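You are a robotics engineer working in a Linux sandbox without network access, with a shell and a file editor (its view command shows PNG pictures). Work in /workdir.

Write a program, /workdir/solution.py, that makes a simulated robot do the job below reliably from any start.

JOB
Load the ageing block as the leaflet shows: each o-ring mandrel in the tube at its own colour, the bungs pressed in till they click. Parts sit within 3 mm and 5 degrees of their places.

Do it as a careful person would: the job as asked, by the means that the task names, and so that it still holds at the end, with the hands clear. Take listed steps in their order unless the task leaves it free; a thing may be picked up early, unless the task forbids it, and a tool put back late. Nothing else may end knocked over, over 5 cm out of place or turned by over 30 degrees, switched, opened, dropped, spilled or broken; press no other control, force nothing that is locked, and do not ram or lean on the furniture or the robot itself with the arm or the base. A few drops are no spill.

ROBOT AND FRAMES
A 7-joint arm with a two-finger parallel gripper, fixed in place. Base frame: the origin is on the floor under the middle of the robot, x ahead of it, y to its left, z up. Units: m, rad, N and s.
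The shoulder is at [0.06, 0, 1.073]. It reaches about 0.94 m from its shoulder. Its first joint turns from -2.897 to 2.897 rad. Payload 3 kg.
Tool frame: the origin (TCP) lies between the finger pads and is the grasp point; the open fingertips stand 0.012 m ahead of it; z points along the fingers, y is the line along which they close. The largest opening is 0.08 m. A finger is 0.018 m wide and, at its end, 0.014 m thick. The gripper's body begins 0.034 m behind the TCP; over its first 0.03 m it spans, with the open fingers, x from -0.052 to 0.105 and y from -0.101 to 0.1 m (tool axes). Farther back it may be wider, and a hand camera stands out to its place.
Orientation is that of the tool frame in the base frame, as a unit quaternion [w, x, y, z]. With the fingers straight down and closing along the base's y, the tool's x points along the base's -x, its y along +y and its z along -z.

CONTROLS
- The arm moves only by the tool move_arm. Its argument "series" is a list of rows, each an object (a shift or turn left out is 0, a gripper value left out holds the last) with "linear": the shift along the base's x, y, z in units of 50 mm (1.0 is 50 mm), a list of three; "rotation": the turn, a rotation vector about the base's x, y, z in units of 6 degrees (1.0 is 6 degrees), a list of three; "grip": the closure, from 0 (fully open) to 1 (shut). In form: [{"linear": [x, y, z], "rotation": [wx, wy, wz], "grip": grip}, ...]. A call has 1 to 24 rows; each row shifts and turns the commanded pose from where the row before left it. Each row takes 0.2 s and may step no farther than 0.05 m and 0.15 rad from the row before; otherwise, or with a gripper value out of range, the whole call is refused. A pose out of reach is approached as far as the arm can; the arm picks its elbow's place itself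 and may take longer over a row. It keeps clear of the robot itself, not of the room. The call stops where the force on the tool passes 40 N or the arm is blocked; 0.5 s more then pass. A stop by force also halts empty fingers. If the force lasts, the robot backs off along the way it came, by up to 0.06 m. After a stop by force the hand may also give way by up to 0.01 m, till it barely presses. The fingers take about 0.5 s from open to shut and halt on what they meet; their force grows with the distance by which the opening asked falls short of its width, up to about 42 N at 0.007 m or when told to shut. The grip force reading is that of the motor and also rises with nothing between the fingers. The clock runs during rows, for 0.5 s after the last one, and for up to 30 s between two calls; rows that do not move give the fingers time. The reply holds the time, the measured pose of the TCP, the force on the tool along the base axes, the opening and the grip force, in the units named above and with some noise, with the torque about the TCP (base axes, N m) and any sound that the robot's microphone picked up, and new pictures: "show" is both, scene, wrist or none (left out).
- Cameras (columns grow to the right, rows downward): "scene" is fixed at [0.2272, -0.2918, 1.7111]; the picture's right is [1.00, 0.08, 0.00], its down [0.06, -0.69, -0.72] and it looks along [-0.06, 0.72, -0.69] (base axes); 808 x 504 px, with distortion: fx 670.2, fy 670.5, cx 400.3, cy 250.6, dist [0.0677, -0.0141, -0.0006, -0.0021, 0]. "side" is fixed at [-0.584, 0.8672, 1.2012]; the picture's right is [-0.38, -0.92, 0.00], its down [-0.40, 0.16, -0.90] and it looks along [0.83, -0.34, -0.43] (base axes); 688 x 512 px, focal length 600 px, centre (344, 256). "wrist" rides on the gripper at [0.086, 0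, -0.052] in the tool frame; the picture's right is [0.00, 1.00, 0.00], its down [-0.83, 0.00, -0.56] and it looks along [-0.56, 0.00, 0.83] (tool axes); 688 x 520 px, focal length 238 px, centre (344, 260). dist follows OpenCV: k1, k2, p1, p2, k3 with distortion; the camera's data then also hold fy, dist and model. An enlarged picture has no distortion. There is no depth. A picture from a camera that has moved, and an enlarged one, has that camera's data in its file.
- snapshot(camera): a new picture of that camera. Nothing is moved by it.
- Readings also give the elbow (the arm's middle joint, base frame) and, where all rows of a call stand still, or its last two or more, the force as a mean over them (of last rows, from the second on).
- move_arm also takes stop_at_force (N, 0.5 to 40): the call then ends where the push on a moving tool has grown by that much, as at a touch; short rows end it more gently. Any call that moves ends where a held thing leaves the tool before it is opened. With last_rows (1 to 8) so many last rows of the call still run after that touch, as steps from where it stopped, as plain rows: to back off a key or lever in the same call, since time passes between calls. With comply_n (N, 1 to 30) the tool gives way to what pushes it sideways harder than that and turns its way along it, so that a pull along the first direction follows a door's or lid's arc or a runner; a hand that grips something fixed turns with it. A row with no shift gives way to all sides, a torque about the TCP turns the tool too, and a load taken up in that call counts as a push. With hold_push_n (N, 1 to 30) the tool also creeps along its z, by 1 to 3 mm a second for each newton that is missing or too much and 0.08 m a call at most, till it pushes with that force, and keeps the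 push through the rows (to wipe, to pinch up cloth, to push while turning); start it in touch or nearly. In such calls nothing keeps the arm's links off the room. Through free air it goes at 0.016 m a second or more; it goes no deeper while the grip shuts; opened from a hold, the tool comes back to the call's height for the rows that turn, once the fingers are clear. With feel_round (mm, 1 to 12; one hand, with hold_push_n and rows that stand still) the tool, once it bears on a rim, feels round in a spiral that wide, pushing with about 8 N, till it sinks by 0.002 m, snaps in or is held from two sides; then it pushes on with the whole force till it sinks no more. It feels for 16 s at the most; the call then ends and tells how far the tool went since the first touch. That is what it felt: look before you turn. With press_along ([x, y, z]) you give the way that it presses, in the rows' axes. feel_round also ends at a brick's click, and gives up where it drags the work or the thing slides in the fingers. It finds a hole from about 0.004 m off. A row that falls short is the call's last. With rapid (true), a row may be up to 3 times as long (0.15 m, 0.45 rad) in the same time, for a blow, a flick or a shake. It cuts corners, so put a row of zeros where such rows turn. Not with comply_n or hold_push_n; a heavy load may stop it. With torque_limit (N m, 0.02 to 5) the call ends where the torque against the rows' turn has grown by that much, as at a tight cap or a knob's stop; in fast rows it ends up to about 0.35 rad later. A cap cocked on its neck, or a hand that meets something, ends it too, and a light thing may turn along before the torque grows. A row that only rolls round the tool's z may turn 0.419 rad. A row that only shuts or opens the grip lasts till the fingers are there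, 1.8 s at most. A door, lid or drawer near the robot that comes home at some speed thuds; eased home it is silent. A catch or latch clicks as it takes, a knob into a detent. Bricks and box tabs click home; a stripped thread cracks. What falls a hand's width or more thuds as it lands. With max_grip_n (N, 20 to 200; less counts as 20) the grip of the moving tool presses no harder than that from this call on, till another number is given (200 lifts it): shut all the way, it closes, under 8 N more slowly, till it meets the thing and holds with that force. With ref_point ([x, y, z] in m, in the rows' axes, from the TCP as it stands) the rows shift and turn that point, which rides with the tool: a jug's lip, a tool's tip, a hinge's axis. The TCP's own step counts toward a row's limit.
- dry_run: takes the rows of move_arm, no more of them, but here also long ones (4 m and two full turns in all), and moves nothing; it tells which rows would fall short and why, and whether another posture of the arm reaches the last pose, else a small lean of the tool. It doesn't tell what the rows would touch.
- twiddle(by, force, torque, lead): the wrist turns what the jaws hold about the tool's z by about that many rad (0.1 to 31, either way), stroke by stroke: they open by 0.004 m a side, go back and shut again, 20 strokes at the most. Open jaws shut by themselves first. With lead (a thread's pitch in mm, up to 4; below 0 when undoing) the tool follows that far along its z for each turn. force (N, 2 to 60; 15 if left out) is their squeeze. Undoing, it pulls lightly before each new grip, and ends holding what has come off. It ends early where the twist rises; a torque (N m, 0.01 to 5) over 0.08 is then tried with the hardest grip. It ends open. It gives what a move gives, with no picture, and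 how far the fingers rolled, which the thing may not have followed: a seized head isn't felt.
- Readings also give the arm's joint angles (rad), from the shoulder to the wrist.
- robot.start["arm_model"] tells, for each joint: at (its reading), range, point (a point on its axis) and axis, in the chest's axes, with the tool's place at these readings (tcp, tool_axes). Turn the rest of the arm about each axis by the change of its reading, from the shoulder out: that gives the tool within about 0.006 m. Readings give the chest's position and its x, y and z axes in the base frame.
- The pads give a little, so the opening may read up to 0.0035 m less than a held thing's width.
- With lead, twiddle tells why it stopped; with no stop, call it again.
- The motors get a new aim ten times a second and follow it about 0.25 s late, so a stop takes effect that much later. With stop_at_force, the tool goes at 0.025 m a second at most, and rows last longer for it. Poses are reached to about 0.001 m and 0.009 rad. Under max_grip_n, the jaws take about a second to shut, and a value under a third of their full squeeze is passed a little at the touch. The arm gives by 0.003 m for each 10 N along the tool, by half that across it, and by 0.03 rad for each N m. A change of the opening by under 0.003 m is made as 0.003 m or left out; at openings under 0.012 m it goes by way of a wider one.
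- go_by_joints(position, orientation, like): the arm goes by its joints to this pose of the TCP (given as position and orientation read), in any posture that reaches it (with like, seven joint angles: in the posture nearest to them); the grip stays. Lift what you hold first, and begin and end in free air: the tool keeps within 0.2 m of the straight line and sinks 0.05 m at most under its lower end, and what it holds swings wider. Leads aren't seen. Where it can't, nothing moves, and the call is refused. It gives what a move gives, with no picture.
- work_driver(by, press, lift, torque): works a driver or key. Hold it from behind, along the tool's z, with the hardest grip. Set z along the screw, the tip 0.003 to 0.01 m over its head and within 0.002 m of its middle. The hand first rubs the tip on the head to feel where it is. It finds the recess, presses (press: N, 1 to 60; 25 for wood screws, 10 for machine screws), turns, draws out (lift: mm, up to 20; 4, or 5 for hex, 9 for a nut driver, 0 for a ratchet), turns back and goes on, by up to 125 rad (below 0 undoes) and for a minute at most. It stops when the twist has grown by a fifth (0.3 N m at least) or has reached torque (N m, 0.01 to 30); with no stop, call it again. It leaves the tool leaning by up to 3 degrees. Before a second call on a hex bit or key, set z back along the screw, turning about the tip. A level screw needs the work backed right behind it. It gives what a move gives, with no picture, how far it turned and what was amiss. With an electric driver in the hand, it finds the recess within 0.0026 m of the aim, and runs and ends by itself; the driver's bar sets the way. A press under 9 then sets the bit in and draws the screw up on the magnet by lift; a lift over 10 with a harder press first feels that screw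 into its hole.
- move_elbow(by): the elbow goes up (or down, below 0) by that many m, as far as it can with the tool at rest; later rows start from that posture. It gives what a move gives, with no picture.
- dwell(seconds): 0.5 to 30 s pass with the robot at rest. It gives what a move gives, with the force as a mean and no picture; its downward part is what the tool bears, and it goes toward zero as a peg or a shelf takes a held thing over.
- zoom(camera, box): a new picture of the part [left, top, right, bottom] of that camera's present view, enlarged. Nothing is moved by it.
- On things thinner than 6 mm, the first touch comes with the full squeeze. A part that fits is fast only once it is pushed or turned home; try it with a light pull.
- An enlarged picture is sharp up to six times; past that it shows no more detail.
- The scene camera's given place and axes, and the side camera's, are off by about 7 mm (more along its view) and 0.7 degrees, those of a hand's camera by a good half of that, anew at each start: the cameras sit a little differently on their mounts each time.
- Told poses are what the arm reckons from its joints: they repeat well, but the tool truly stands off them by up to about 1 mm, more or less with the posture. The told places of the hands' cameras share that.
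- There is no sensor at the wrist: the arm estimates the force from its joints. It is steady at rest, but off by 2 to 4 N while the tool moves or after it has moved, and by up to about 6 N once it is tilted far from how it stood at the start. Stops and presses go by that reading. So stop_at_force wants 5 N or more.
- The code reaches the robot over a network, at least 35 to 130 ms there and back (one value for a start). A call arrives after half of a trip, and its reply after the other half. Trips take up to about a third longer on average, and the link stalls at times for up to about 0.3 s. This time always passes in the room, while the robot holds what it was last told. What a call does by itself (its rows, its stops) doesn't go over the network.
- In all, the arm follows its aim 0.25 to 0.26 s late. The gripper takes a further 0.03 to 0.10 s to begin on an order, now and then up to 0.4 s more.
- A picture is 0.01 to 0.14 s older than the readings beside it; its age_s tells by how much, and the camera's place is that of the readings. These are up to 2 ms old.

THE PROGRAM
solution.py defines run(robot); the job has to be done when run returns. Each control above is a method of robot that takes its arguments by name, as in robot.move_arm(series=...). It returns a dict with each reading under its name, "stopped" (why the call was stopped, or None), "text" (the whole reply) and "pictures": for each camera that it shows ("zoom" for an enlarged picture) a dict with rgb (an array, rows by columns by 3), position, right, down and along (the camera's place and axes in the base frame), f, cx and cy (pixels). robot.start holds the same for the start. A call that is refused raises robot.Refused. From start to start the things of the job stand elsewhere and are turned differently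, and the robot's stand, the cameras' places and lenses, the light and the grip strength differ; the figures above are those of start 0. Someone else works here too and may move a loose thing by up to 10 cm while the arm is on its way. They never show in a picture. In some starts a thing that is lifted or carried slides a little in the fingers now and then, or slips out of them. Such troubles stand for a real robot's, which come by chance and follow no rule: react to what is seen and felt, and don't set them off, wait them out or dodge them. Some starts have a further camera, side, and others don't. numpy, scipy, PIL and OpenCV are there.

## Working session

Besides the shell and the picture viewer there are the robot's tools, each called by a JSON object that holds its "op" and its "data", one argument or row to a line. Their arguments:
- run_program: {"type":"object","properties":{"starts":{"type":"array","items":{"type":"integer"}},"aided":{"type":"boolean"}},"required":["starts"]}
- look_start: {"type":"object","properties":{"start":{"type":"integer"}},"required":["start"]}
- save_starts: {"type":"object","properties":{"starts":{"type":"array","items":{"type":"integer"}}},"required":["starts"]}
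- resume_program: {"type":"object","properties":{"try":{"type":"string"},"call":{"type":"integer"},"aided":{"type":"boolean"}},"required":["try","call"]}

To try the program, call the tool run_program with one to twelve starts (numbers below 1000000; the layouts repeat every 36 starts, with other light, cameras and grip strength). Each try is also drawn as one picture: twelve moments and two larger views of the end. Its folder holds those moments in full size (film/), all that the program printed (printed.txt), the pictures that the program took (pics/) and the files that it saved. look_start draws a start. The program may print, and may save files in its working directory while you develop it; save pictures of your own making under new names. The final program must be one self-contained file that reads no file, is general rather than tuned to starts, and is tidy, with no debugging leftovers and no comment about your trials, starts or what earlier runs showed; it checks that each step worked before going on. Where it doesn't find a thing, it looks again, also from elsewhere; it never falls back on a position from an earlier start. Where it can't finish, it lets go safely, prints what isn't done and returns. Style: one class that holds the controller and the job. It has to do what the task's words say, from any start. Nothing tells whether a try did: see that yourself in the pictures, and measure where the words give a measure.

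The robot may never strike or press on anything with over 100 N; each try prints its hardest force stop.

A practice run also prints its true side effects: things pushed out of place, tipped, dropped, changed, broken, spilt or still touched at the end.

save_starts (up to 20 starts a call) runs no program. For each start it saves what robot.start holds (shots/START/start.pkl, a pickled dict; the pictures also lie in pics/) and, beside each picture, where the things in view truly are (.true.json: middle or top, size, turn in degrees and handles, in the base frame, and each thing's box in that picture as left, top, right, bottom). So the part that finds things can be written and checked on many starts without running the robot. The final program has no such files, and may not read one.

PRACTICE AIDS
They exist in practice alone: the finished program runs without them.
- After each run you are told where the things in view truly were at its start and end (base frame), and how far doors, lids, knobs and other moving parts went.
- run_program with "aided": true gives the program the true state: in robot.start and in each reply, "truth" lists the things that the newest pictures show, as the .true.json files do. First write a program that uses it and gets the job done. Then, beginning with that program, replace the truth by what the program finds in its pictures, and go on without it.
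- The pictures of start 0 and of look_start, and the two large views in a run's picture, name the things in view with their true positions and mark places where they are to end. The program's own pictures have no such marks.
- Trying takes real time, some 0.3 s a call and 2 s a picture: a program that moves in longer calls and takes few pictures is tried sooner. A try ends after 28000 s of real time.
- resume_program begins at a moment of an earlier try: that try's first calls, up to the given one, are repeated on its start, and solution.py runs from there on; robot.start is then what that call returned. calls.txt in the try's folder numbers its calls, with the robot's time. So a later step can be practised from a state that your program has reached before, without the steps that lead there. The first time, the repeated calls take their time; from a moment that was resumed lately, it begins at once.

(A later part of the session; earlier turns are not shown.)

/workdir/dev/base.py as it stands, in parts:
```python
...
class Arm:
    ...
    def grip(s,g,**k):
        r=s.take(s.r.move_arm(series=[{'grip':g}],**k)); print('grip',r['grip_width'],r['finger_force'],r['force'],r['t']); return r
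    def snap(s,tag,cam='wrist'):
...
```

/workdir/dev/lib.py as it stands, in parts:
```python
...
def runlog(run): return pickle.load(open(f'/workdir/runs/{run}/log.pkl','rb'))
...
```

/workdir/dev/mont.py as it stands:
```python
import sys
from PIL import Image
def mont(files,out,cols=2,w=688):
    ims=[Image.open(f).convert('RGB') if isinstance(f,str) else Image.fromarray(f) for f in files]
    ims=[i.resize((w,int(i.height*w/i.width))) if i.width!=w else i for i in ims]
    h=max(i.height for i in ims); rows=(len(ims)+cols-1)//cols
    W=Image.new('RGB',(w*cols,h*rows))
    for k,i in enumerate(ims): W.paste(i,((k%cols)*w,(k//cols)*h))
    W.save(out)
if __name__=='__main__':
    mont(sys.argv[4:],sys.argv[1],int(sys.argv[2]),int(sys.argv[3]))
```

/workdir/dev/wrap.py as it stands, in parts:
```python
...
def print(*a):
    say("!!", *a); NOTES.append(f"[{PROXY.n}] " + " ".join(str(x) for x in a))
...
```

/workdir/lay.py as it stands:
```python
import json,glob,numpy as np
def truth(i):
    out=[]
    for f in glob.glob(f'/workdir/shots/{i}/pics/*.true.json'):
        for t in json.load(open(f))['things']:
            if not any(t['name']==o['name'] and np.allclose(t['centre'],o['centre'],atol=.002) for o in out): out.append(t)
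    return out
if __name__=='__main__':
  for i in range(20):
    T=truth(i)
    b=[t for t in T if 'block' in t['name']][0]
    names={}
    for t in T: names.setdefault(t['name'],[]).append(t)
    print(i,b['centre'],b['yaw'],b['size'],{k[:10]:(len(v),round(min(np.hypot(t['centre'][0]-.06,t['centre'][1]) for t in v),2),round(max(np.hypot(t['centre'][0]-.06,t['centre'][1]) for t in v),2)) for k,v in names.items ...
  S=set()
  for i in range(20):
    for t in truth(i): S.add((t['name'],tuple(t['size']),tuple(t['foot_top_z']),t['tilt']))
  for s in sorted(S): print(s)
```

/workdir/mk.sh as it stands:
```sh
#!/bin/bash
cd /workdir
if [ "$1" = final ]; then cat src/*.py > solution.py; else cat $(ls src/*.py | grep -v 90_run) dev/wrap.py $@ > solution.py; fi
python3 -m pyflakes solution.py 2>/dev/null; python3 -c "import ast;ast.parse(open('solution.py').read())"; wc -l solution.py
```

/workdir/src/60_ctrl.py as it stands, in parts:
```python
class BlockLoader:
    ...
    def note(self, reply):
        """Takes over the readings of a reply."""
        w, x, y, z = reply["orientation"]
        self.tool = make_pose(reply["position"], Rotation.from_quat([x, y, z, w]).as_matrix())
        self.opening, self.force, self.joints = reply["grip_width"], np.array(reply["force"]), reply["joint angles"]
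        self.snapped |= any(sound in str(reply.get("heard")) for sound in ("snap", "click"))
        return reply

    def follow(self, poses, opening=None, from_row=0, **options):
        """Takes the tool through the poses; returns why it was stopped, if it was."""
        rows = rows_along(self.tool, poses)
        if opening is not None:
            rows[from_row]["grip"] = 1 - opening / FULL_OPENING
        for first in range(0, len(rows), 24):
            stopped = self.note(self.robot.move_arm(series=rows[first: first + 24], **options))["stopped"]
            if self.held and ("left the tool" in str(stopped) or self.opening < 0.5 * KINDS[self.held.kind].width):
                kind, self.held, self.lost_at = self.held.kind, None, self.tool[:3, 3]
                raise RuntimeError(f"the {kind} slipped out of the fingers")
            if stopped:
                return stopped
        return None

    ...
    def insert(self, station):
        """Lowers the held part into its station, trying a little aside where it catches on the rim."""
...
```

{"op": "run_program", "data": {
  "starts": [46,47,48,49,50,51],
  "aided": true
}}

```text
start 46: the program ran to its end; ended at 645 s after 502 calls; force stops 1, the hardest at 41 N; side effects: none; picture: runs/021_start46/film.png
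truly, at the start (base frame, m): ageing block middle [0.166, 0.63, 0.757], turned -25.0 degrees; ageing tube middle [-0.205, 0.72, 0.772], turned -78.0 degrees; ageing tube middle [-0.184, 0.616, 0.772], turned 54.0 degrees; ageing tube middle [0.009, 0.726, 0.772], turned 153.0 degrees; ageing tube middle [-0.043, 0.673, 0.776], turned 42.0 degrees; o-ring mandrel middle [0.331, 0.413, 0.762], turned 10.0 degrees; o-ring mandrel middle [0.202, 0.377, 0.762], turned -81.0 degrees; o-ring mandrel middle [0.321, 0.35, 0.762], turned 21.0 degrees; o-ring mandrel middle [0.308, 0.294, 0.762], turned 56.0 degrees; vent pipe middle [0.256, 0.494, 0.766], turned 22.0 degrees; vent pipe middle [0.273, 0.452, 0.766], turned 22.0 degrees; vent pipe middle [0.298, 0.512, 0.766], turned 22.0 degrees; vent pipe middle [0.316, 0.469, 0.766], turned 22.0 degrees; bored bung middle [0.001, 0.593, 0.742], turned -78.0 degrees; bored bung middle [0.027, 0.477, 0.742], turned -10.0 degrees; bored bung middle [0.085, 0.525, 0.742], turned 178.0 degrees
truly, at the end (base frame, m): ageing block middle [0.166, 0.63, 0.757], turned -25.0 degrees; ageing tube middle [0.247, 0.601, 0.787], turned -36.0 degrees; ageing tube middle [0.144, 0.65, 0.787], turned 69.0 degrees; ageing tube middle [0.195, 0.626, 0.787], turned -175.0 degrees; ageing tube middle [0.093, 0.674, 0.787], turned -104.0 degrees; o-ring mandrel middle [0.093, 0.674, 0.781], turned -92.0 degrees; o-ring mandrel middle [0.143, 0.649, 0.781], turned -43.0 degrees; o-ring mandrel middle [0.196, 0.626, 0.781], turned 71.0 degrees; o-ring mandrel middle [0.246, 0.602, 0.781], turned 102.0 degrees; vent pipe middle [0.143, 0.649, 0.856], turned 35.0 degrees; vent pipe middle [0.273, 0.451, 0.766], turned 23.0 degrees; vent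 pipe middle [0.195, 0.626, 0.856], turned 25.0 degrees; vent pipe middle [0.247, 0.601, 0.856], turned 32.0 degrees; bored bung middle [0.247, 0.601, 0.83], turned 54.0 degrees; bored bung middle [0.195, 0.626, 0.83], turned 5.0 degrees; bored bung middle [0.092, 0.674, 0.836], turned 76.0 degrees
[280] Setback: the bung didn't click.
[292] Setback: the bung isn't where it was.
[303] Setback: the bung isn't where it was.
[314] Setback: the bung isn't where it was.
[325] Setback: the bung isn't where it was.
[338] Setback: the bung isn't where it was.
[349] Setback: the bung isn't where it was.
[502] Not done: the red station, from its bung on.
loaded 15 clicked 3 calls 502 real 990

start 47: the program ran to its end; ended at 630 s after 453 calls; force stops 0; side effects: none; picture: runs/021_start47/film.png
truly, at the start (base frame, m): ageing block middle [0.731, 0.227, 0.757], turned -85.0 degrees; ageing tube middle [0.611, 0.597, 0.772], turned -107.0 degrees; ageing tube middle [0.476, 0.49, 0.772], turned 15.0 degrees; ageing tube middle [0.746, 0.548, 0.772], turned 100.0 degrees; ageing tube middle [0.535, 0.345, 0.772], turned 122.0 degrees; o-ring mandrel middle [0.75, 0.043, 0.762], turned 166.0 degrees; o-ring mandrel middle [0.559, -0.029, 0.762], turned -69.0 degrees; o-ring mandrel middle [0.654, -0.069, 0.762], turned 23.0 degrees; o-ring mandrel middle [0.487, -0.068, 0.762], turned 75.0 degrees; vent pipe middle [0.572, 0.073, 0.766], turned 0.0 degrees; vent pipe middle [0.572, 0.027, 0.766], turned 0.0 degrees; vent pipe middle [0.618, 0.073, 0.766], turned 0.0 degrees; vent pipe middle [0.618, 0.027, 0.766], turned 0.0 degrees; bored bung middle [0.527, 0.28, 0.742], turned -130.0 degrees; bored bung middle [0.589, 0.193, 0.742],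 turned -75.0 degrees; bored bung middle [0.498, 0.162, 0.742], turned -66.0 degrees
truly, at the end (base frame, m): ageing block middle [0.732, 0.227, 0.757], turned -85.0 degrees; ageing tube middle [0.743, 0.2, 0.787], turned -89.0 degrees; ageing tube middle [0.733, 0.313, 0.787], turned 49.0 degrees; ageing tube middle [0.748, 0.143, 0.787], turned 59.0 degrees; ageing tube middle [0.738, 0.256, 0.787], turned 153.0 degrees; o-ring mandrel middle [0.733, 0.314, 0.781], turned -149.0 degrees; o-ring mandrel middle [0.737, 0.257, 0.781], turned -56.0 degrees; o-ring mandrel middle [0.742, 0.199, 0.781], turned 41.0 degrees; o-ring mandrel middle [0.748, 0.144, 0.781], turned 29.0 degrees; vent pipe middle [0.732, 0.313, 0.856], turned -25.0 degrees; vent pipe middle [0.737, 0.256, 0.856], turned 20.0 degrees; vent pipe middle [0.743, 0.2, 0.856], turned -34.0 degrees; vent pipe middle [0.747, 0.143, 0.856], turned 11.0 degrees; bored bung middle [0.738, 0.256, 0.83], turned -27.0 degrees; bored bung middle [0.748, 0.143, 0.83], turned -121.0 degrees; bored bung middle [0.733, 0.313, 0.83], turned 49.0 degrees
[209] Setback: a bung isn't where it was.
loaded 16 clicked 4 calls 453 real 861

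start 48: the program ran to its end; ended at 692 s after 498 calls; force stops 0; side effects: none; picture: runs/021_start48/film.png
truly, at the start (base frame, m): ageing block middle [0.31, 0.566, 0.757], turned -22.0 degrees; ageing tube middle [-0.06, 0.671, 0.772], turned 123.0 degrees; ageing tube middle [0.008, 0.528, 0.772], turned 161.0 degrees; ageing tube middle [0.19, 0.689, 0.772], turned 27.0 degrees; ageing tube middle [0.149, 0.653, 0.772], turned -109.0 degrees; o-ring mandrel middle [0.426, 0.273, 0.762], turned -80.0 degrees; o-ring mandrel middle [0.266, 0.291, 0.762], turned 50.0 degrees; o-ring mandrel middle [0.511, 0.418, 0.762], turned -37.0 degrees; o-ring mandrel middle [0.354, 0.233, 0.762], turned 114.0 degrees; vent pipe middle [0.357, 0.378, 0.766], turned 35.0 degrees; vent pipe middle [0.384, 0.34, 0.766], turned 35.0 degrees; vent pipe middle [0.395, 0.405, 0.766], turned 35.0 degrees; vent pipe middle [0.421, 0.367, 0.766], turned 35.0 degrees; bored bung middle [0.095, 0.46, 0.742], turned 39.0 degrees; bored bung middle [0.171, 0.491, 0.742], turned -173.0 degrees; bored bung middle [0.267, 0.435, 0.742], turned 168.0 degrees
truly, at the end (base frame, m): ageing block middle [0.31, 0.566, 0.757], turned -22.0 degrees; ageing tube middle [0.234, 0.606, 0.787], turned 133.0 degrees; ageing tube middle [0.287, 0.585, 0.787], turned -133.0 degrees; ageing tube middle [0.392, 0.542, 0.787], turned 123.0 degrees; ageing tube middle [0.34, 0.564, 0.787], turned -111.0 degrees; o-ring mandrel middle [0.233, 0.607, 0.781], turned -9.0 degrees; o-ring mandrel middle [0.287, 0.584, 0.781], turned 134.0 degrees; o-ring mandrel middle [0.339, 0.565, 0.781], turned -17.0 degrees; o-ring mandrel middle [0.393, 0.543, 0.781], turned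 124.0 degrees; vent pipe middle [0.234, 0.606, 0.856], turned 30.0 degrees; vent pipe middle [0.287, 0.585, 0.856], turned 55.0 degrees; vent pipe middle [0.339, 0.564, 0.856], turned 24.0 degrees; vent pipe middle [0.392, 0.542, 0.856], turned 45.0 degrees; bored bung middle [0.287, 0.585, 0.83], turned 137.0 degrees; bored bung middle [0.234, 0.606, 0.83], turned -137.0 degrees; bored bung middle [0.392, 0.542, 0.83], turned 123.0 degrees
[58] Setback: the tube slipped out of the fingers.
[262] Setback: a bung isn't where it was.
loaded 16 clicked 4 calls 498 real 924

start 49: the program ran to its end; ended at 624 s after 445 calls; force stops 0; side effects: none; picture: runs/021_start49/film.png
truly, at the start (base frame, m): ageing block middle [0.566, -0.311, 0.757], turned -146.0 degrees; ageing tube middle [0.727, 0.073, 0.772], turned 63.0 degrees; ageing tube middle [0.576, 0.034, 0.772], turned -74.0 degrees; ageing tube middle [0.617, 0.075, 0.772], turned 61.0 degrees; ageing tube middle [0.596, -0.112, 0.772], turned 47.0 degrees; o-ring mandrel middle [0.417, -0.507, 0.762], turned 115.0 degrees; o-ring mandrel middle [0.281, -0.291, 0.762], turned -38.0 degrees; o-ring mandrel middle [0.263, -0.373, 0.762], turned 33.0 degrees; o-ring mandrel middle [0.302, -0.439, 0.762], turned 156.0 degrees; vent pipe middle [0.366, -0.236, 0.766], turned -47.0 degrees; vent pipe middle [0.333, -0.268, 0.766], turned -47.0 degrees; vent pipe middle [0.398, -0.27, 0.766], turned -47.0 degrees; vent pipe middle [0.364, -0.301, 0.766], turned -47.0 degrees; bored bung middle [0.474, -0.097, 0.742], turned 109.0 degrees; bored bung middle [0.539, -0.174, 0.742], turned 8.0 degrees; bored bung middle [0.412, -0.172, 0.742], turned -175.0 degrees
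truly, at the end (base frame, m): ageing block middle [0.566, -0.311, 0.757], turned -146.0 degrees; ageing tube middle [0.547, -0.334, 0.787], turned 58.0 degrees; ageing tube middle [0.5, -0.366, 0.787], turned -71.0 degrees; ageing tube middle [0.595, -0.302, 0.787], turned 92.0 degrees; ageing tube middle [0.642, -0.27, 0.787], turned 12.0 degrees; o-ring mandrel middle [0.641, -0.27, 0.781], turned 99.0 degrees; o-ring mandrel middle [0.596, -0.302, 0.781], turned 32.0 degrees; o-ring mandrel middle [0.546, -0.334, 0.781], turned 55.0 degrees; o-ring mandrel middle [0.5, -0.366, 0.781], turned 79.0 degrees; vent pipe middle [0.641, -0.27, 0.856], turned -79.0 degrees; vent pipe middle [0.595, -0.302, 0.856], turned -53.0 degrees; vent pipe middle [0.547, -0.334, 0.856], turned -75.0 degrees; vent pipe middle [0.5, -0.366, 0.856], turned -55.0 degrees; bored bung middle [0.595, -0.302, 0.83], turned -178.0 degrees; bored bung middle [0.642, -0.27, 0.83], turned 12.0 degrees; bored bung middle [0.547, -0.334, 0.83], turned -122.0 degrees
[375] Setback: the pipe slipped out of the fingers.
loaded 16 clicked 4 calls 445 real 819

start 50: the program ran to its end; ended at 577 s after 418 calls; force stops 0; side effects: none; picture: runs/021_start50/film.png
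truly, at the start (base frame, m): ageing block middle [0.283, 0.643, 0.757], turned -43.0 degrees; ageing tube middle [-0.064, 0.659, 0.772], turned -180.0 degrees; ageing tube middle [0.073, 0.632, 0.776], turned 41.0 degrees; ageing tube middle [0.096, 0.846, 0.772], turned -72.0 degrees; ageing tube middle [0.121, 0.674, 0.776], turned 41.0 degrees; o-ring mandrel middle [0.372, 0.465, 0.762], turned 26.0 degrees; o-ring mandrel middle [0.461, 0.321, 0.762], turned -64.0 degrees; o-ring mandrel middle [0.479, 0.367, 0.762], turned -43.0 degrees; o-ring mandrel middle [0.293, 0.316, 0.762], turned 121.0 degrees; vent pipe middle [0.279, 0.401, 0.766], turned 46.0 degrees; vent pipe middle [0.312, 0.369, 0.766], turned 46.0 degrees; vent pipe middle [0.311, 0.434, 0.766], turned 46.0 degrees; vent pipe middle [0.344, 0.402, 0.766], turned 46.0 degrees; bored bung middle [0.136, 0.584, 0.742], turned -131.0 degrees; bored bung middle [0.195, 0.526, 0.742], turned -67.0 degrees; bored bung middle [0.207, 0.413, 0.742], turned 52.0 degrees
truly, at the end (base frame, m): ageing block middle [0.283, 0.643, 0.757], turned -43.0 degrees; ageing tube middle [0.226, 0.708, 0.787], turned 144.0 degrees; ageing tube middle [0.268, 0.669, 0.787], turned 31.0 degrees; ageing tube middle [0.352, 0.591, 0.787], turned -18.0 degrees; ageing tube middle [0.31, 0.63, 0.787], turned 103.0 degrees; o-ring mandrel middle [0.226, 0.707, 0.781], turned 32.0 degrees; o-ring mandrel middle [0.269, 0.668, 0.781], turned -73.0 degrees; o-ring mandrel middle [0.311, 0.63, 0.781], turned 60.0 degrees; o-ring mandrel middle [0.353, 0.592, 0.781], turned 115.0 degrees; vent pipe middle [0.31, 0.63, 0.856], turned 15.0 degrees; vent pipe middle [0.352, 0.591, 0.856], turned 45.0 degrees; vent pipe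 middle [0.226, 0.707, 0.856], turned 24.0 degrees; vent pipe middle [0.268, 0.669, 0.856], turned 59.0 degrees; bored bung middle [0.226, 0.708, 0.83], turned -126.0 degrees; bored bung middle [0.268, 0.669, 0.83], turned -59.0 degrees; bored bung middle [0.31, 0.63, 0.83], turned -167.0 degrees

loaded 16 clicked 4 calls 418 real 794

start 51: the program ran to its end; ended at 683 s after 473 calls; force stops 0; side effects: none; picture: runs/021_start51/film.png
truly, at the start (base frame, m): ageing block middle [0.626, 0.322, 0.757], turned -107.0 degrees; ageing tube middle [0.365, 0.658, 0.772], turned -162.0 degrees; ageing tube middle [0.442, 0.498, 0.776], turned 5.0 degrees; ageing tube middle [0.442, 0.671, 0.772], turned 97.0 degrees; ageing tube middle [0.629, 0.55, 0.772], turned 89.0 degrees; o-ring mandrel middle [0.673, 0.07, 0.762], turned 16.0 degrees; o-ring mandrel middle [0.411, 0.178, 0.762], turned -149.0 degrees; o-ring mandrel middle [0.6, 0.018, 0.762], turned 156.0 degrees; o-ring mandrel middle [0.482, 0.008, 0.762], turned 7.0 degrees; vent pipe middle [0.503, 0.142, 0.766], turned -11.0 degrees; vent pipe middle [0.494, 0.097, 0.766], turned -11.0 degrees; vent pipe middle [0.548, 0.133, 0.766], turned -11.0 degrees; vent pipe middle [0.539, 0.088, 0.766], turned -11.0 degrees; bored bung middle [0.391, 0.424, 0.742], turned -99.0 degrees; bored bung middle [0.459, 0.384, 0.742], turned 105.0 degrees; bored bung middle [0.412, 0.325, 0.742], turned -13.0 degrees
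truly, at the end (base frame, m): ageing block middle [0.626, 0.322, 0.757], turned -107.0 degrees; ageing tube middle [0.642, 0.346, 0.787], turned 130.0 degrees; ageing tube middle [0.659, 0.401, 0.787], turned -48.0 degrees; ageing tube middle [0.626, 0.291, 0.787], turned 86.0 degrees; ageing tube middle [0.609, 0.237, 0.787], turned 125.0 degrees; o-ring mandrel middle [0.659, 0.402, 0.781], turned 1.0 degrees; o-ring mandrel middle [0.642, 0.345, 0.781], turned 77.0 degrees; o-ring mandrel middle [0.626, 0.29, 0.781], turned 13.0 degrees; o-ring mandrel middle [0.609, 0.237, 0.781], turned 25.0 degrees; vent pipe middle [0.659, 0.401, 0.856], turned -45.0 degrees; vent pipe middle [0.642, 0.346, 0.856], turned -17.0 degrees; vent pipe middle [0.625, 0.292, 0.856], turned -45.0 degrees; vent pipe middle [0.609, 0.237, 0.856], turned -15.0 degrees; bored bung middle [0.659, 0.401, 0.83], turned -138.0 degrees; bored bung middle [0.626, 0.291, 0.83], turned 176.0 degrees; bored bung middle [0.642, 0.346, 0.83], turned 40.0 degrees
[165] Setback: the mandrel slipped out of the fingers.
loaded 16 clicked 4 calls 473 real 940
```

```bash
cd /workdir && grep -n "bung 0" runs/021_start46/detail.txt; awk '/^bung 0/{f=1} f{print; n++} n>62{exit}' runs/021_start46/detail.txt | cut -c1-170
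```

```text
116:bung 0 tilt 0 call 199 t 287.9: at [ 85. 525. 730.] turn 3 lean 0 hold [ 0.  0. 22.] open 49 plan s 0.4
bung 0 tilt 0 call 199 t 287.9: at [ 85. 525. 730.] turn 3 lean 0 hold [ 0.  0. 22.] open 49 plan s 0.4
   bung#202 0.87 dfoot [ 0.3 -0.4 -0. ] dtop [ 0.3 -0.4 -0. ]
   bung#206 0.78 dfoot [-0.  -0.1 -0.1] dtop [ 0.  -0.1 -0.1]
   block#210 0.96 d [ 0.7 -0.2  0. ]
   held#211 0.72 dfoot [ 0.1 -0.1  0. ] dtop [ 0.  -0.1  0. ]
   held#211 0.76 dfoot [-2.7 -0.   1.5] dtop [-2.3 -0.   1.5]
   held#211 0.76 dfoot [-2.6 -0.   1.4] dtop [-2.2 -0.   1.4]
   tube#211 0.56 dfoot [-0.3  1.   0. ] dtop [-0.3  1.1  0. ]
   held#213 0.72 dfoot [0.1 0.  0. ] dtop [0.1 0.  0. ]
   held#213 0.73 dfoot [-2.3  0.1  1.3] dtop [-2.   0.1  1.3]
   held#213 0.75 dfoot [-2.   0.1  1.1] dtop [-1.7  0.1  1.1]
   in: turn 13 foot-seat [-0.7  1.5 10. ] w 0.0324
   pushed 28 foot z 3.6 turn 12 snapped False Fmax 30.3
   pushed 30 foot z 5.5 turn 93 snapped False Fmax 30.1
   pushed 34 foot z 3.9 turn -68 snapped False Fmax 36.1
   pushed 36 foot z 3.7 turn 158 snapped False Fmax 36.1
   STOP 277 stopped in row 2: the force on the tool passed its limit at 41 N (the readings are from after the stop); the commanded pose is now the measured one
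   pushed 36 foot z 2.3 turn -98 snapped False Fmax 34.7
   bung#280 0.67 dfoot [-1.9 -1.1 -0.4] dtop [-1.9 -1.1 -0.4]
!! Setback: the bung didn't click.
   block#282 0.93 d [-0.6 -0.4  0. ]
   bung#283 0.72 dfoot [-1.4  0.9 -1.2] dtop [-1.4  0.9 -1.2]
   bung#287 0.62 dfoot [ 0.3 -0.1  0. ] dtop [ 0.3 -0.1  0. ]
   bung#292 0.47 dfoot [0.  0.3 0.1] dtop [0.  0.3 0.1]
!! Setback: the bung isn't where it was.
   block#294 0.92 d [-0.3 -0.2  0. ]
   bung#295 0.71 dfoot [-0.5 -0.  -0.4] dtop [-0.6  0.  -0.4]
   bung#299 0.68 dfoot [0.  0.3 0. ] dtop [0.  0.3 0. ]
   bung#303 0.47 dfoot [ 0.1 -0.5 -0. ] dtop [ 0.1 -0.5 -0. ]
!! Setback: the bung isn't where it was.
   block#305 0.93 d [0.2 0.2 0. ]
   bung#306 0.70 dfoot [-1.4  1.1 -1.5] dtop [-1.4  1.1 -1.5]
   bung#310 0.62 dfoot [0.2 0.1 0.1] dtop [0.2 0.1 0.1]
   bung#314 0.48 dfoot [-0.   0.1  0.1] dtop [-0.   0.   0.1]
!! Setback: the bung isn't where it was.
   block#316 0.92 d [-0. -0.  0.]
   bung#317 0.69 dfoot [-0.5 -0.  -0.4] dtop [-0.5 -0.  -0.4]
   bung#321 0.66 dfoot [-0.   0.2  0. ] dtop [-0.   0.2  0. ]
   bung#325 0.47 dfoot [-0.1 -0.5  0. ] dtop [-0.1 -0.5  0. ]
!! Setback: the bung isn't where it was.
   block#327 0.92 d [-0.2 -0.2  0. ]
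   bung#328 0.69 dfoot [-0.6 -0.  -0.4] dtop [-0.6 -0.  -0.4]
   bung#332 0.66 dfoot [0.  0.2 0. ] dtop [0.  0.2 0. ]
   bung#338 0.47 dfoot [-0.1  0.2  0. ] dtop [-0.1  0.2  0. ]
!! Setback: the bung isn't where it was.
   block#340 0.93 d [0.1 0.2 0. ]
   bung#341 0.68 dfoot [-0.6 -0.  -0.3] dtop [-0.6 -0.  -0.3]
   bung#345 0.66 dfoot [0.  0.2 0. ] dtop [0.  0.2 0. ]
   bung#349 0.49 dfoot [-0.  0. -0.] dtop [-0.  0. -0.]
!! Setback: the bung isn't where it was.
bung 1 tilt 0 call 350 t 460.4: at [ 89. 426. 730.] turn 4 lean 0 hold [ 0.  0. 22.] open 49 plan s 0.4
   bung#353 0.86 dfoot [ 1.2 -1.2 -0.1] dtop [ 1.2 -1.2 -0.1]
   bung#357 0.79 dfoot [-0.   0.2  0. ] dtop [-0.   0.2  0. ]
   block#361 0.96 d [-0.  -0.4  0. ]
   held#362 0.68 dfoot [-0.1  0.1  0. ] dtop [-0.1  0.1  0. ]
   held#362 0.72 dfoot [-2.8  0.2  1.4] dtop [-2.4  0.2  1.4]
   held#362 0.72 dfoot [-2.6  0.1  1.3] dtop [-2.3  0.1  1.3]
   tube#362 0.54 dfoot [-0.4  0.9  0. ] dtop [-0.4  0.9  0. ]
   held#364 0.68 dfoot [-0.1 -0.1 -0. ] dtop [-0.1 -0.1 -0. ]
   held#364 0.67 dfoot [-2.6  0.   1.2] dtop [-2.2  0.   1.2]
   held#364 0.70 dfoot [-2.1 -0.   0.9] dtop [-1.7 -0.   0.9]
   in: turn 28 foot-seat [-0.7 -0.4  5.2] w 0.0316
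   heard snap call 375
```

```bash
cd /workdir && for s in 47 48; do grep -B4 -A8 "isn't where" runs/021_start$s/detail.txt | head -24 | cut -c1-220; echo; done; grep -h "^bench" runs/021_start4[78]/detail.txt | cut -c1-220
```

```text
   held#201 0.71 dfoot [-1.2  0.1  0.4] dtop [0.1 0.  0.4]
   in: turn -2 foot-seat [ 1.2  0.1 33.4] w 0.0125
   mandrel#206 0.41 dfoot [-0.2 -0.1 -0.3] dtop [-0.2 -0.1 -0.3]
bung 0 tilt 0 call 207 t 302.3: at [588. 195. 730.] turn 0 lean 0 hold [ 0.  0. 22.] open 49 plan s 0.5
!! Setback: a bung isn't where it was.
   block#211 0.95 d [ 0.4 -0.9  0. ]
   bung#212 0.18 dfoot [-2.3 -0.3 -8.1] dtop [-2.3 -0.3 -8.1]
   not seated bung 0
   block#214 0.96 d [0.3 0.  0. ]
   bung#215 0.15 dfoot [ 2.1 -2.5 -8.3] dtop [ 2.1 -2.5 -8.3]
   not seated bung 0
   block#218 0.95 d [-0.4  0.2  0. ]
   bung#219 0.24 dfoot [-2.6  0.6 -8. ] dtop [-2.6  0.6 -8. ]
--
   held#447 0.71 dfoot [-2.  -0.   1.9] dtop [-3.6 -0.   2. ]
   held#447 0.72 dfoot [-2.   0.   1.8] dtop [-3.2  0.   1.8]
   in: turn -2 foot-seat [ 0.9  0.2 -0.6] w 0.0079
   pipe#452 0.82 dfoot [ 0.5  0.  -1.1] dtop [ 0.4 -0.  -1.1]
[209] Setback: a bung isn't where it was.

   held#254 0.62 dfoot [0.1 0.1 0.7] dtop [-1.2  0.1  0.7]
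   in: turn 2 foot-seat [ 0.9  0.4 33.5] w 0.0129
   mandrel#259 0.44 dfoot [ 0.2  0.8 -1.1] dtop [ 0.2  0.8 -1.1]
bung 0 tilt 0 call 260 t 389.2: at [242. 353. 730.] turn -3 lean 0 hold [ 0.  0. 22.] open 49 plan s 0.4
!! Setback: a bung isn't where it was.
   block#264 0.94 d [ 0.6 -0.3  0. ]
   bung#265 0.17 dfoot [-0.6 -2.4 -8.5] dtop [-0.6 -2.4 -8.5]
   not seated bung 0
   block#267 0.97 d [ 0.3 -0.2  0. ]
   bung#268 0.14 dfoot [ 2.3 -2.5 -6.7] dtop [ 2.3 -2.5 -6.7]
   not seated bung 0
   block#271 0.94 d [-0.4  0.4  0. ]
   bung#272 0.16 dfoot [-2.2 -2.3 -7.9] dtop [-2.2 -2.3 -7.9]
--
   held#492 0.76 dfoot [ 1.6 -0.2  1.7] dtop [-3.9 -0.2  1.7]
   in: turn 1 foot-seat [0.3 0.4 0.1] w 0.0078
   pipe#497 0.79 dfoot [ 0.   0.7 -1.2] dtop [ 0.   0.7 -1.2]
[58] Setback: the tube slipped out of the fingers.
[262] Setback: a bung isn't where it was.

bench ['rack', 'stand'] bun:0.88 bun:0.87 bun:0.85 bun:0.85 blu:0.71 bla:0.70 red:0.67 gre:0.65 pip:0.65 pip:0.63 tub:0.62 tub:0.58 pip:0.55 tub:0.54 pip:0.53 tub:0.49 call 30
bench ['rack', 'stand'] bun:0.88 bun:0.87 bun:0.86 bun:0.84 pip:0.65 pip:0.64 pip:0.58 pip:0.56 call 232
bench ['rack', 'stand'] bun:0.90 bun:0.88 bun:0.88 bun:0.87 bla:0.70 gre:0.68 red:0.67 blu:0.66 pip:0.63 pip:0.58 pip:0.58 tub:0.53 pip:0.53 tub:0.53 tub:0.52 tub:0.46 call 27
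bench ['rack', 'stand'] bun:0.90 bun:0.88 bun:0.88 bun:0.88 bla:0.69 gre:0.69 red:0.66 blu:0.65 pip:0.64 pip:0.62 pip:0.57 pip:0.56 tub:0.55 tub:0.49 call 82
bench ['rack', 'stand'] bun:0.90 bun:0.88 bun:0.87 bun:0.86 pip:0.62 pip:0.61 pip:0.57 pip:0.53 call 285
```

```bash
cd /workdir && grep -h "pushed\|^bung\|snap" runs/021_start46/detail.txt | cut -c1-120; sed -n '/^#214 /,/^#280 /p' runs/021_start46/texts.txt | grep -v "^row\|dry_run\|every row" | sed -E 's/joint angles=\[[^]]*\]//; s/move_arm //; s/finger_force/ff/; s/grip_width/w/' | cut -c1-200
```

```text
bung 0 tilt 0 call 199 t 287.9: at [ 85. 525. 730.] turn 3 lean 0 hold [ 0.  0. 22.] open 49 plan s 0.4
   pushed 28 foot z 3.6 turn 12 snapped False Fmax 30.3
   pushed 30 foot z 5.5 turn 93 snapped False Fmax 30.1
   pushed 34 foot z 3.9 turn -68 snapped False Fmax 36.1
   pushed 36 foot z 3.7 turn 158 snapped False Fmax 36.1
   pushed 36 foot z 2.3 turn -98 snapped False Fmax 34.7
bung 1 tilt 0 call 350 t 460.4: at [ 89. 426. 730.] turn 4 lean 0 hold [ 0.  0. 22.] open 49 plan s 0.4
   heard snap call 375
   pushed 30 foot z -0.8 turn 108 snapped True Fmax 18.0
bung 2 tilt 0 call 380 t 495.1: at [ 26. 479. 730.] turn -4 lean 0 hold [ 0.  0. 22.] open 49 plan s 0.4
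   heard snap call 407
   pushed 28 foot z -1.5 turn 32 snapped True Fmax 28.5
bung 3 tilt 0 call 411 t 530.8: at [ -1. 594. 730.] turn -36 lean 0 hold [ 0.  0. 22.] open 49 plan s 0.5
   heard snap call 436
   pushed 30 foot z -0.2 turn 117 snapped True Fmax 18.5
#214 {'series': 3} t=305.4 | position=[0.0921, 0.6757, 0.8577] | force=[0.1, 1.6, 0.2] | mean force=[0.08, 1.58, 0.13] | w=0.0324 | ff=37.3 | 
#215 {'series': 5, 'stop_at_force': 8} stopped=stopped in row 5: the force on the tool changed by as much as was asked; the commanded pose now lies on the row's line, as far along as the tool got | t=
#216 {'series': 2} t=308.1 | position=[0.0918, 0.6759, 0.85] | force=[0.8, 1.8, 4.6] | w=0.0324 | ff=37.0 | 
#217 {'series': 2} t=309.1 | position=[0.0921, 0.6767, 0.8501] | force=[0.7, 0.3, 10.0] | w=0.0324 | ff=37.1 | 
#218 {'series': 2} t=310.1 | position=[0.0923, 0.6765, 0.8497] | force=[0.0, 1.3, 13.0] | w=0.0324 | ff=36.9 | 
#219 {'series': 2} t=311.0 | position=[0.0915, 0.6761, 0.8491] | force=[1.4, 0.9, 15.5] | w=0.0324 | ff=37.0 | 
#220 {'series': 2} t=312.0 | position=[0.0923, 0.6768, 0.8485] | force=[0.8, -0.5, 18.8] | w=0.0324 | ff=36.9 | 
#221 {'series': 2} t=312.9 | position=[0.0919, 0.6755, 0.8472] | force=[1.4, -0.2, 20.3] | w=0.0324 | ff=36.8 | 
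#222 {'series': 2} t=313.9 | position=[0.0924, 0.6753, 0.8461] | force=[0.5, -1.1, 23.7] | w=0.0324 | ff=37.4 | 
#223 {'series': 2} t=314.8 | position=[0.0925, 0.6753, 0.8453] | force=[2.2, -3.4, 26.4] | w=0.0324 | ff=37.0 | 
#224 {'series': 2} t=315.8 | position=[0.0923, 0.6744, 0.8432] | force=[1.8, -4.1, 27.4] | w=0.0324 | ff=36.9 | 
#225 {'series': 2} t=316.8 | position=[0.0922, 0.6743, 0.8421] | force=[1.3, -4.9, 30.3] | w=0.0324 | ff=37.1 | 
#226 {'series': 6} t=318.5 | position=[0.0923, 0.6728, 0.8436] | force=[0.8, -1.9, 4.9] | mean force=[0.63, -1.56, 4.02] | w=0.0324 | ff=36.8 | 
#228 {'series': 15} t=322.2 | position=[0.0927, 0.6738, 0.8456] | force=[4.6, 2.8, 0.4] | mean force=[3.53, 1.97, 0.27] | w=0.0324 | ff=37.0 | 
#229 {'series': 2} t=323.1 | position=[0.0927, 0.6746, 0.846] | force=[4.2, 1.3, 4.9] | w=0.0324 | ff=37.2 | 
#230 {'series': 2} t=324.1 | position=[0.0929, 0.6742, 0.846] | force=[3.1, 2.4, 8.5] | w=0.0324 | ff=37.1 | 
#231 {'series': 2} t=325.1 | position=[0.0929, 0.6739, 0.8459] | force=[4.7, 2.5, 13.6] | w=0.0324 | ff=36.7 | 
#232 {'series': 2} t=326.0 | position=[0.0929, 0.674, 0.8459] | force=[4.6, 1.7, 17.0] | w=0.0324 | ff=37.1 | 
#233 {'series': 2} t=327.0 | position=[0.0929, 0.6743, 0.8457] | force=[4.5, 1.5, 21.7] | w=0.0324 | ff=36.4 | 
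#234 {'series': 2} t=327.9 | position=[0.0929, 0.6742, 0.8455] | force=[6.0, 2.4, 23.8] | w=0.0324 | ff=36.9 | 
#235 {'series': 2} t=328.9 | position=[0.0931, 0.6743, 0.845] | force=[4.8, 1.8, 27.0] | w=0.0324 | ff=36.9 | 
#236 {'series': 2} t=329.9 | position=[0.0931, 0.6742, 0.8445] | force=[6.4, 2.3, 30.1] | w=0.0324 | ff=36.2 | 
#237 {'series': 6} t=331.6 | position=[0.0924, 0.6738, 0.8455] | force=[2.1, 2.1, 0.9] | mean force=[2.13, 2.26, 0.74] | w=0.0324 | ff=37.5 | 
#239 {'series': 24} t=337.0 | position=[0.0909, 0.6735, 0.847] | force=[-2.4, 0.9, 5.8] | w=0.0324 | ff=36.7 | 
#240 {'series': 3} t=338.2 | position=[0.0907, 0.6734, 0.8471] | force=[-0.9, 2.1, 5.5] | mean force=[-0.82, 1.54, 5.38] | w=0.0324 | ff=37.4 | 
#241 {'series': 2} t=339.1 | position=[0.0908, 0.6733, 0.8459] | force=[-1.6, 1.0, 7.6] | w=0.0324 | ff=36.7 | 
#242 {'series': 2} t=340.1 | position=[0.091, 0.6735, 0.8452] | force=[-1.2, 1.4, 10.1] | w=0.0324 | ff=36.7 | 
#243 {'series': 2} t=341.1 | position=[0.0909, 0.6734, 0.8451] | force=[-1.3, 1.4, 14.0] | w=0.0324 | ff=36.7 | 
#244 {'series': 2} t=342.0 | position=[0.0909, 0.6738, 0.8449] | force=[-1.1, 0.8, 17.4] | w=0.0324 | ff=37.4 | 
#245 {'series': 2} t=343.1 | position=[0.0907, 0.6736, 0.8445] | force=[-0.3, 0.6, 20.4] | w=0.0324 | ff=37.0 | 
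#246 {'series': 2} t=344.0 | position=[0.0909, 0.6738, 0.8441] | force=[-0.1, 0.4, 24.3] | w=0.0324 | ff=37.2 | 
#247 {'series': 2} t=345.0 | position=[0.0909, 0.6735, 0.844] | force=[-0.1, 0.6, 29.7] | w=0.0324 | ff=36.7 | 
#248 {'series': 2} t=346.0 | position=[0.0907, 0.6733, 0.844] | force=[-0.5, 0.9, 32.9] | w=0.0324 | ff=36.5 | 
#249 {'series': 2} t=346.9 | position=[0.0905, 0.6734, 0.8436] | force=[-1.1, 0.4, 36.1] | w=0.0324 | ff=37.0 | 
#250 {'series': 6} t=348.7 | position=[0.0909, 0.6734, 0.8439] | force=[-1.5, 1.5, 3.9] | mean force=[-1.36, 1.69, 3.77] | w=0.0324 | ff=37.3 | 
#252 {'series': 24} t=354.1 | position=[0.0935, 0.6727, 0.8461] | force=[0.1, 1.4, 3.5] | w=0.0324 | ff=36.7 | 
#253 {'series': 12} t=357.1 | position=[0.0943, 0.674, 0.8484] | force=[1.4, 3.1, 6.7] | mean force=[1.54, 3.21, 6.76] | w=0.0324 | ff=37.3 | 
#254 {'series': 2} t=358.0 | position=[0.0943, 0.6741, 0.8483] | force=[1.2, 1.8, 10.1] | w=0.0324 | ff=36.8 | 
#255 {'series': 2} t=359.0 | position=[0.094, 0.6743, 0.8479] | force=[1.3, 3.0, 12.5] | w=0.0324 | ff=36.7 | 
#256 {'series': 2} t=359.9 | position=[0.094, 0.6744, 0.8459] | force=[1.4, 4.3, 13.1] | w=0.0324 | ff=36.8 | 
#257 {'series': 2} t=360.9 | position=[0.0944, 0.6748, 0.8456] | force=[-0.1, 3.3, 17.2] | w=0.0324 | ff=36.8 | 
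#258 {'series': 2} t=361.9 | position=[0.0938, 0.6747, 0.8449] | force=[1.6, 4.9, 19.8] | w=0.0324 | ff=37.4 | 
#259 {'series': 2} t=362.8 | position=[0.0938, 0.6747, 0.8444] | force=[-0.3, 4.4, 23.4] | w=0.0324 | ff=37.2 | 
#260 {'series': 2} t=363.8 | position=[0.0935, 0.6749, 0.844] | force=[-0.4, 3.4, 26.9] | w=0.0324 | ff=37.5 | 
#261 {'series': 2} t=364.7 | position=[0.0939, 0.6749, 0.8435] | force=[0.4, 4.1, 29.8] | w=0.0324 | ff=37.0 | 
#262 {'series': 2} t=365.7 | position=[0.0942, 0.6749, 0.8434] | force=[-0.9, 5.1, 32.5] | w=0.0324 | ff=37.3 | 
#263 {'series': 2} t=366.6 | position=[0.0942, 0.6751, 0.8433] | force=[0.4, 3.3, 36.1] | w=0.0324 | ff=37.0 | 
#264 {'series': 7} t=368.6 | position=[0.0939, 0.6751, 0.8437] | force=[1.5, 4.9, 6.0] | mean force=[1.23, 4.14, 6.38] | w=0.0324 | ff=36.7 | 
#266 {'series': 24} t=374.0 | position=[0.0913, 0.6708, 0.8443] | force=[0.5, 1.4, 3.3] | w=0.0324 | ff=37.7 | 
#267 {'series': 17} t=378.0 | position=[0.0915, 0.672, 0.8448] | force=[-0.2, 5.5, 2.1] | mean force=[-0.25, 5.7, 2.22] | w=0.0324 | ff=37.8 | 
#268 {'series': 2} t=378.9 | position=[0.0915, 0.6721, 0.8446] | force=[0.4, 2.4, 7.8] | w=0.0324 | ff=36.7 | 
#269 {'series': 2} t=379.9 | position=[0.0916, 0.672, 0.8445] | force=[-0.9, 3.9, 10.4] | w=0.0324 | ff=36.9 | 
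#270 {'series': 2} t=380.9 | position=[0.0918, 0.672, 0.8439] | force=[-1.1, 5.1, 13.4] | w=0.0324 | ff=36.9 | 
#271 {'series': 2} t=381.8 | position=[0.091, 0.6722, 0.8436] | force=[0.1, 3.9, 16.9] | w=0.0324 | ff=36.8 | 
#272 {'series': 2} t=382.8 | position=[0.0915, 0.6725, 0.8431] | force=[-1.1, 6.0, 20.5] | w=0.0324 | ff=36.9 | 
#273 {'series': 2} t=383.7 | position=[0.0915, 0.6724, 0.8431] | force=[-1.3, 6.8, 23.9] | w=0.0324 | ff=37.5 | 
#274 {'series': 2} t=384.7 | position=[0.0915, 0.6725, 0.8428] | force=[-1.1, 5.8, 27.6] | w=0.0324 | ff=37.2 | 
#275 {'series': 2} t=385.6 | position=[0.0912, 0.6727, 0.8422] | force=[-0.6, 4.2, 31.6] | w=0.0324 | ff=37.3 | 
#276 {'series': 2} t=386.6 | position=[0.0914, 0.6726, 0.8421] | force=[-1.1, 5.5, 34.7] | w=0.0324 | ff=36.8 | 
#277 {'series': 2} stopped=stopped in row 2: the force on the tool passed its limit at 41 N (the readings are from after the stop); the commanded pose is now the measured one | t=387.8 | position=[0.0
#278 {'series': 1} t=389.6 | position=[0.0917, 0.6728, 0.8424] | force=[0.1, 1.6, 0.8] | mean force=[-0.2, 2.0, 1.18] | w=0.0413 | ff=0.1 |  | stops so far=1, the hardest at 41 N
#279 {'series': 6} t=391.4 | position=[0.0917, 0.6725, 0.8857] | force=[-0.3, -0.3, 0.9] | mean force=[-0.24, -0.26, 0.94] | w=0.0413 | ff=0.0 |  | stops so far=1, the hardest at 41 N
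#280 zoom {'camera': 'wrist', 'box': [275, 209, 421, 355]} 3.56 times; it has an f, cx and cy of its own=
```

```bash
cd /workdir && for d in runs/01[67]_* runs/021_*; do echo $d $(grep -h "pushed\|^bung [0-9]" $d/detail.txt | awk '/^bung/{printf " | "} /pushed/{printf "%s%s@%s ", ($9=="True"?"*":""), $11, $5}'); done
```

```text
runs/016_start2 | @turn @turn | @turn | @turn | @turn
runs/016_start3 | @turn | @turn | @turn | @turn @turn @turn @turn
runs/016_start37 | @turn | @turn | @turn | @turn
runs/016_start4 | @turn | @turn @turn @turn | @turn | @turn
runs/016_start5 | @turn | @turn | @turn | @turn
runs/016_start6 | @turn | @turn | @turn |
runs/017_start0 | @turn | @turn | @turn | @turn @turn
runs/017_start3 | @turn @turn @turn @turn @turn | @turn | | @turn | @turn
runs/017_start4 | @turn | @turn | @turn | @turn
runs/017_start6 | @turn @turn @turn @turn @turn | @turn | @turn | @turn
runs/017_start7 | | @turn | @turn | | | | | | | | | | | | | |
runs/017_start8 | @turn | @turn | @turn @turn | @turn
runs/021_start46 | 30.3@3.6 30.1@5.5 36.1@3.9 36.1@3.7 34.7@2.3 | *18.0@-0.8 | *28.5@-1.5 | *18.5@-0.2
runs/021_start47 | | 11.2@8.0 *26.1@-2.3 | *15.5@-0.7 | *13.0@0.6 | *22.0@-0.8
runs/021_start48 | | *17.7@0.4 | *19.9@-0.3 | *14.5@-0.4 | *29.7@-2.6
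runs/021_start49 | *17.9@-0.7 | *13.1@-0.2 | *22.3@0.2 | *20.5@-0.6
runs/021_start50 | *22.5@-1.6 | *18.6@-0.5 | *23.3@-1.0 | *16.8@-0.4
runs/021_start51 | *22.0@0.2 | *19.0@-2.0 | *16.8@-0.7 | *15.1@-1.1
```

```bash
cd /workdir && for d in runs/016_start3 runs/016_start4 runs/017_start[0368] runs/021_start4[78]; do echo $d; awk '/^bung [0-9]/{f=1} /^pipe [0-9]/{f=0} f' $d/detail.txt | grep  "pushed\|^bung [0-9]\|in: \|Setback" | sed -E 's/: at .*//; s/snapped//; s/foot-seat//' | tr -s ' ' | awk '/^bung/{printf "\n"} {printf "%s;", $0}' | cut -c1-420; echo; done
```

```text
runs/016_start3

bung 0 call 183 t 267.8; in: turn -23 [1.7 1. 9. ] w 0.0298; pushed: foot z -0.2 turn -23 True Fmax 20.0;
bung 1 call 206 t 295.8; in: turn -28 [ 0.3 -0.6 6.2] w 0.0301; pushed: foot z -0.5 turn 52 True Fmax 28.7;
bung 2 call 231 t 328.2; in: turn -23 [-0. -0.8 6.4] w 0.0301; pushed: foot z -1.2 turn 57 True Fmax 20.0;
bung 3 call 255 t 360.6; in: turn -19 [ 0.4 -1.6 13.6] w 0.0298; pushed: foot z 13.6 turn -19 False Fmax 36.1; pushed: foot z 14.1 turn -19 False Fmax 32.4; pushed: foot z 13.7 turn -19 False Fmax 34.0; pushed: foot z 12.6 turn -19 False Fmax 4.5;

runs/016_start4

bung 0 call 178 t 261.4; in: turn 29 [ 0.7 -1.6 11.9] w 0.0301; pushed: foot z 1.5 turn 29 True Fmax 28.3;
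bung 1 call 204 t 293.7; in: turn -56 [ 0.1 0.1 10.1] w 0.0301; pushed: foot z 3.9 turn -56 False Fmax 37.4; pushed: foot z 4.3 turn 24 False Fmax 36.3; pushed: foot z -1.2 turn -96 True Fmax 30.0;
bung 2 call 241 t 344.7; in: turn 18 [ 1. -1.3 8.4] w 0.0318; pushed: foot z -0.2 turn 19 True Fmax 25.4;
bung 3 call 263 t 372.9; in: turn 24 [-0.2 -1.2 6.2] w 0.0301; pushed: foot z 1.0 turn 104 True Fmax 28.4;

runs/017_start0

bung 0 tilt 0 call 211 t 314.9; in: turn 17 [ 0.8 -1.4 5.1] w 0.0301; pushed: foot z -0.6 turn 96 True Fmax 22.1;
bung 1 tilt 0 call 241 t 350.6; pushed: foot z -0.3 turn 21 True Fmax 16.5; in: turn 21 [-0. -1.2 -0.3] w 0.0301;
bung 2 tilt 0 call 270 t 385.2; in: turn 25 [ 0.5 -0.6 6. ] w 0.0317; pushed: foot z -0.7 turn 105 True Fmax 19.8;
bung 3 tilt 0 call 301 t 421.8; in: turn 30 [-1. -0.9 5.8] w 0.032; pushed: foot z 5.0 turn 110 False Fmax 31.3; pushed: foot z 0.2 turn -49 True Fmax 28.0;

runs/017_start3

bung 0 tilt 0 call 202 t 282.3; pushed: foot z 3.2 turn -23 False Fmax 29.3; in: turn -23 [ 4.8 -0.1 3.2] w 0.0307; pushed: foot z 4.5 turn 57 False Fmax 31.6; pushed: foot z 3.7 turn -98 False Fmax 32.3; pushed: foot z 4.6 turn 122 False Fmax 36.0; pushed: foot z 3.9 turn -99 False Fmax 37.0;
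bung 0 tilt 0 call 300 t 422.6; pushed: foot z -0.3 turn 47 True Fmax 34.5;
bung 1 tilt 0 call 355 t 494.7;
bung 1 tilt 0 call 377 t 537.3; pushed: foot z 0.1 turn -28 True Fmax 17.3; in: turn -28 [0.6 0.6 0.1] w 0.0298;
bung 2 tilt 0 call 405 t 574.4; pushed: foot z 0.9 turn -23 True Fmax 22.4; in: turn -23 [0.1 0.4 0.9] w 0.0301;

runs/017_start6

bung 0 tilt 0 call 195 t 279.9; pushed: foot z 3.2 turn -12 False Fmax 29.0; in: turn -12 [2.9 1.2 3.2] w 0.0313; pushed: foot z 1.6 turn 68 False Fmax 32.8; pushed: foot z 1.4 turn -92 False Fmax 34.3; pushed: foot z -4.2 turn 133 False Fmax 38.7; pushed: foot z -4.8 turn -97 True Fmax 28.2;
bung 1 tilt 0 call 287 t 396.5; pushed: foot z -0.6 turn -16 True Fmax 21.1; in: turn -16 [ 1.8 1.4 -0.6] w 0.0319;
bung 2 tilt 0 call 318 t 434.0; in: turn -21 [1. 1.4 6.1] w 0.0299; pushed: foot z 0.3 turn 58 True Fmax 13.1;
bung 3 tilt 0 call 346 t 466.3; in: turn -26 [1.3 0.1 5.9] w 0.0313; pushed: foot z -0.8 turn 54 True Fmax 20.8;

runs/017_start8

bung 0 tilt 0 call 190 t 280.0; in: turn -20 [ 0.1 -1.3 5.9] w 0.0311; pushed: foot z 0.0 turn 60 True Fmax 16.9;
bung 1 tilt 0 call 221 t 318.9; in: turn -8 [-0.3 -0.6 6.3] w 0.0311; pushed: foot z -0.8 turn 72 True Fmax 19.8;
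bung 2 tilt 0 call 251 t 355.9; in: turn -5 [ 0.3 -0.5 6. ] w 0.0311; pushed: foot z 2.6 turn 75 False Fmax 30.3; pushed: foot z -2.3 turn -85 True Fmax 27.0;
bung 3 tilt 0 call 297 t 414.0; in: turn -2 [ 0.2 -0.2 5.5] w 0.0322; pushed: foot z -0.5 turn 77 True Fmax 13.7;

runs/021_start47

bung 0 tilt 0 call 207 t 302.3;!! Setback: a bung isn't where it was.;
bung 0 tilt 0 call 233 t 345.6; pushed 8 foot z 8.0 turn 25 False Fmax 11.2; in: turn 25 [1.5 0.3 8. ] w 0.0317; pushed 30 foot z -2.3 turn 105 True Fmax 26.1;
bung 1 tilt 0 call 267 t 390.4; in: turn 29 [ 0.5 -0.8 6. ] w 0.03; pushed 30 foot z -0.7 turn 109 True Fmax 15.5;
bung 2 tilt 0 call 296 t 426.5; in: turn 34 [-0.1 -0.3 6.3] w 0.0319; pushed 30 foot z 0.6 turn 114 True Fmax 13.0;
bung 3 tilt 0 call 328 t 468.5; in: turn 38 [0.8 0.1 5.8] w 0.0317; pushed 30 foot z -0.8 turn -42 True Fmax 22.0;

runs/021_start48

bung 0 tilt 0 call 260 t 389.2;!! Setback: a bung isn't where it was.;
bung 0 tilt 0 call 286 t 431.4; in: turn -44 [0.5 0.6 6.2] w 0.03; pushed 30 foot z 0.4 turn 36 True Fmax 17.7;
bung 1 tilt 0 call 315 t 468.9; in: turn 41 [0.2 0. 5.9] w 0.032; pushed 30 foot z -0.3 turn 121 True Fmax 19.9;
bung 2 tilt 0 call 345 t 503.6; in: turn 46 [0.3 0.1 6.1] w 0.0316; pushed 30 foot z -0.4 turn -33 True Fmax 14.5;
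bung 3 tilt 0 call 376 t 541.1; in: turn 52 [-0.6 -0.4 6.1] w 0.032; pushed 30 foot z -2.6 turn -29 True Fmax 29.7;
```

```bash
cd /workdir && cat dev/mkresume.py; sed -n '275,284p' runs/021_start46/calls.txt | cut -c1-150; python3 - <<'EOF'
import sys; sys.path.insert(0,'dev')
from lib import *
print([(l[1],l[3:]) for l in runlog('021_start46') if l[0]=='state'][7:13])
EOF
```

```text
# mkresume.py RUN INDEX [experiment.py]: solution.py that goes on from the INDEXth load of RUN
import sys,pickle,base64,zlib,subprocess
run,index=sys.argv[1],int(sys.argv[2])
st=[l for l in pickle.load(open(f'/workdir/runs/{run}/log.pkl','rb')) if l[0]=='state'][index]
subprocess.run(['/workdir/mk.sh'])
with open('/workdir/solution.py','a') as f:
    f.write(f"\nSTATE = {base64.b64encode(zlib.compress(pickle.dumps(st[2])))!r}\n")
    if len(sys.argv)>3: f.write(open(sys.argv[3]).read())
print('resume at call',st[1])
275 385.6 s move_arm
276 386.6 s move_arm
277 387.8 s move_arm
278 389.6 s move_arm
279 391.4 s move_arm
280 391.4 s zoom
281 396.5 s move_arm
282 396.5 s snapshot
283 396.6 s zoom
284 396.9 s dry_run
[(173, ('mandrel', 3, 0)), (198, ('bung', 0, 0)), (280, ('bung', 0, 1)), (292, ('bung', 0, 2)), (303, ('bung', 0, 3)), (314, ('bung', 0, 4))]
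```

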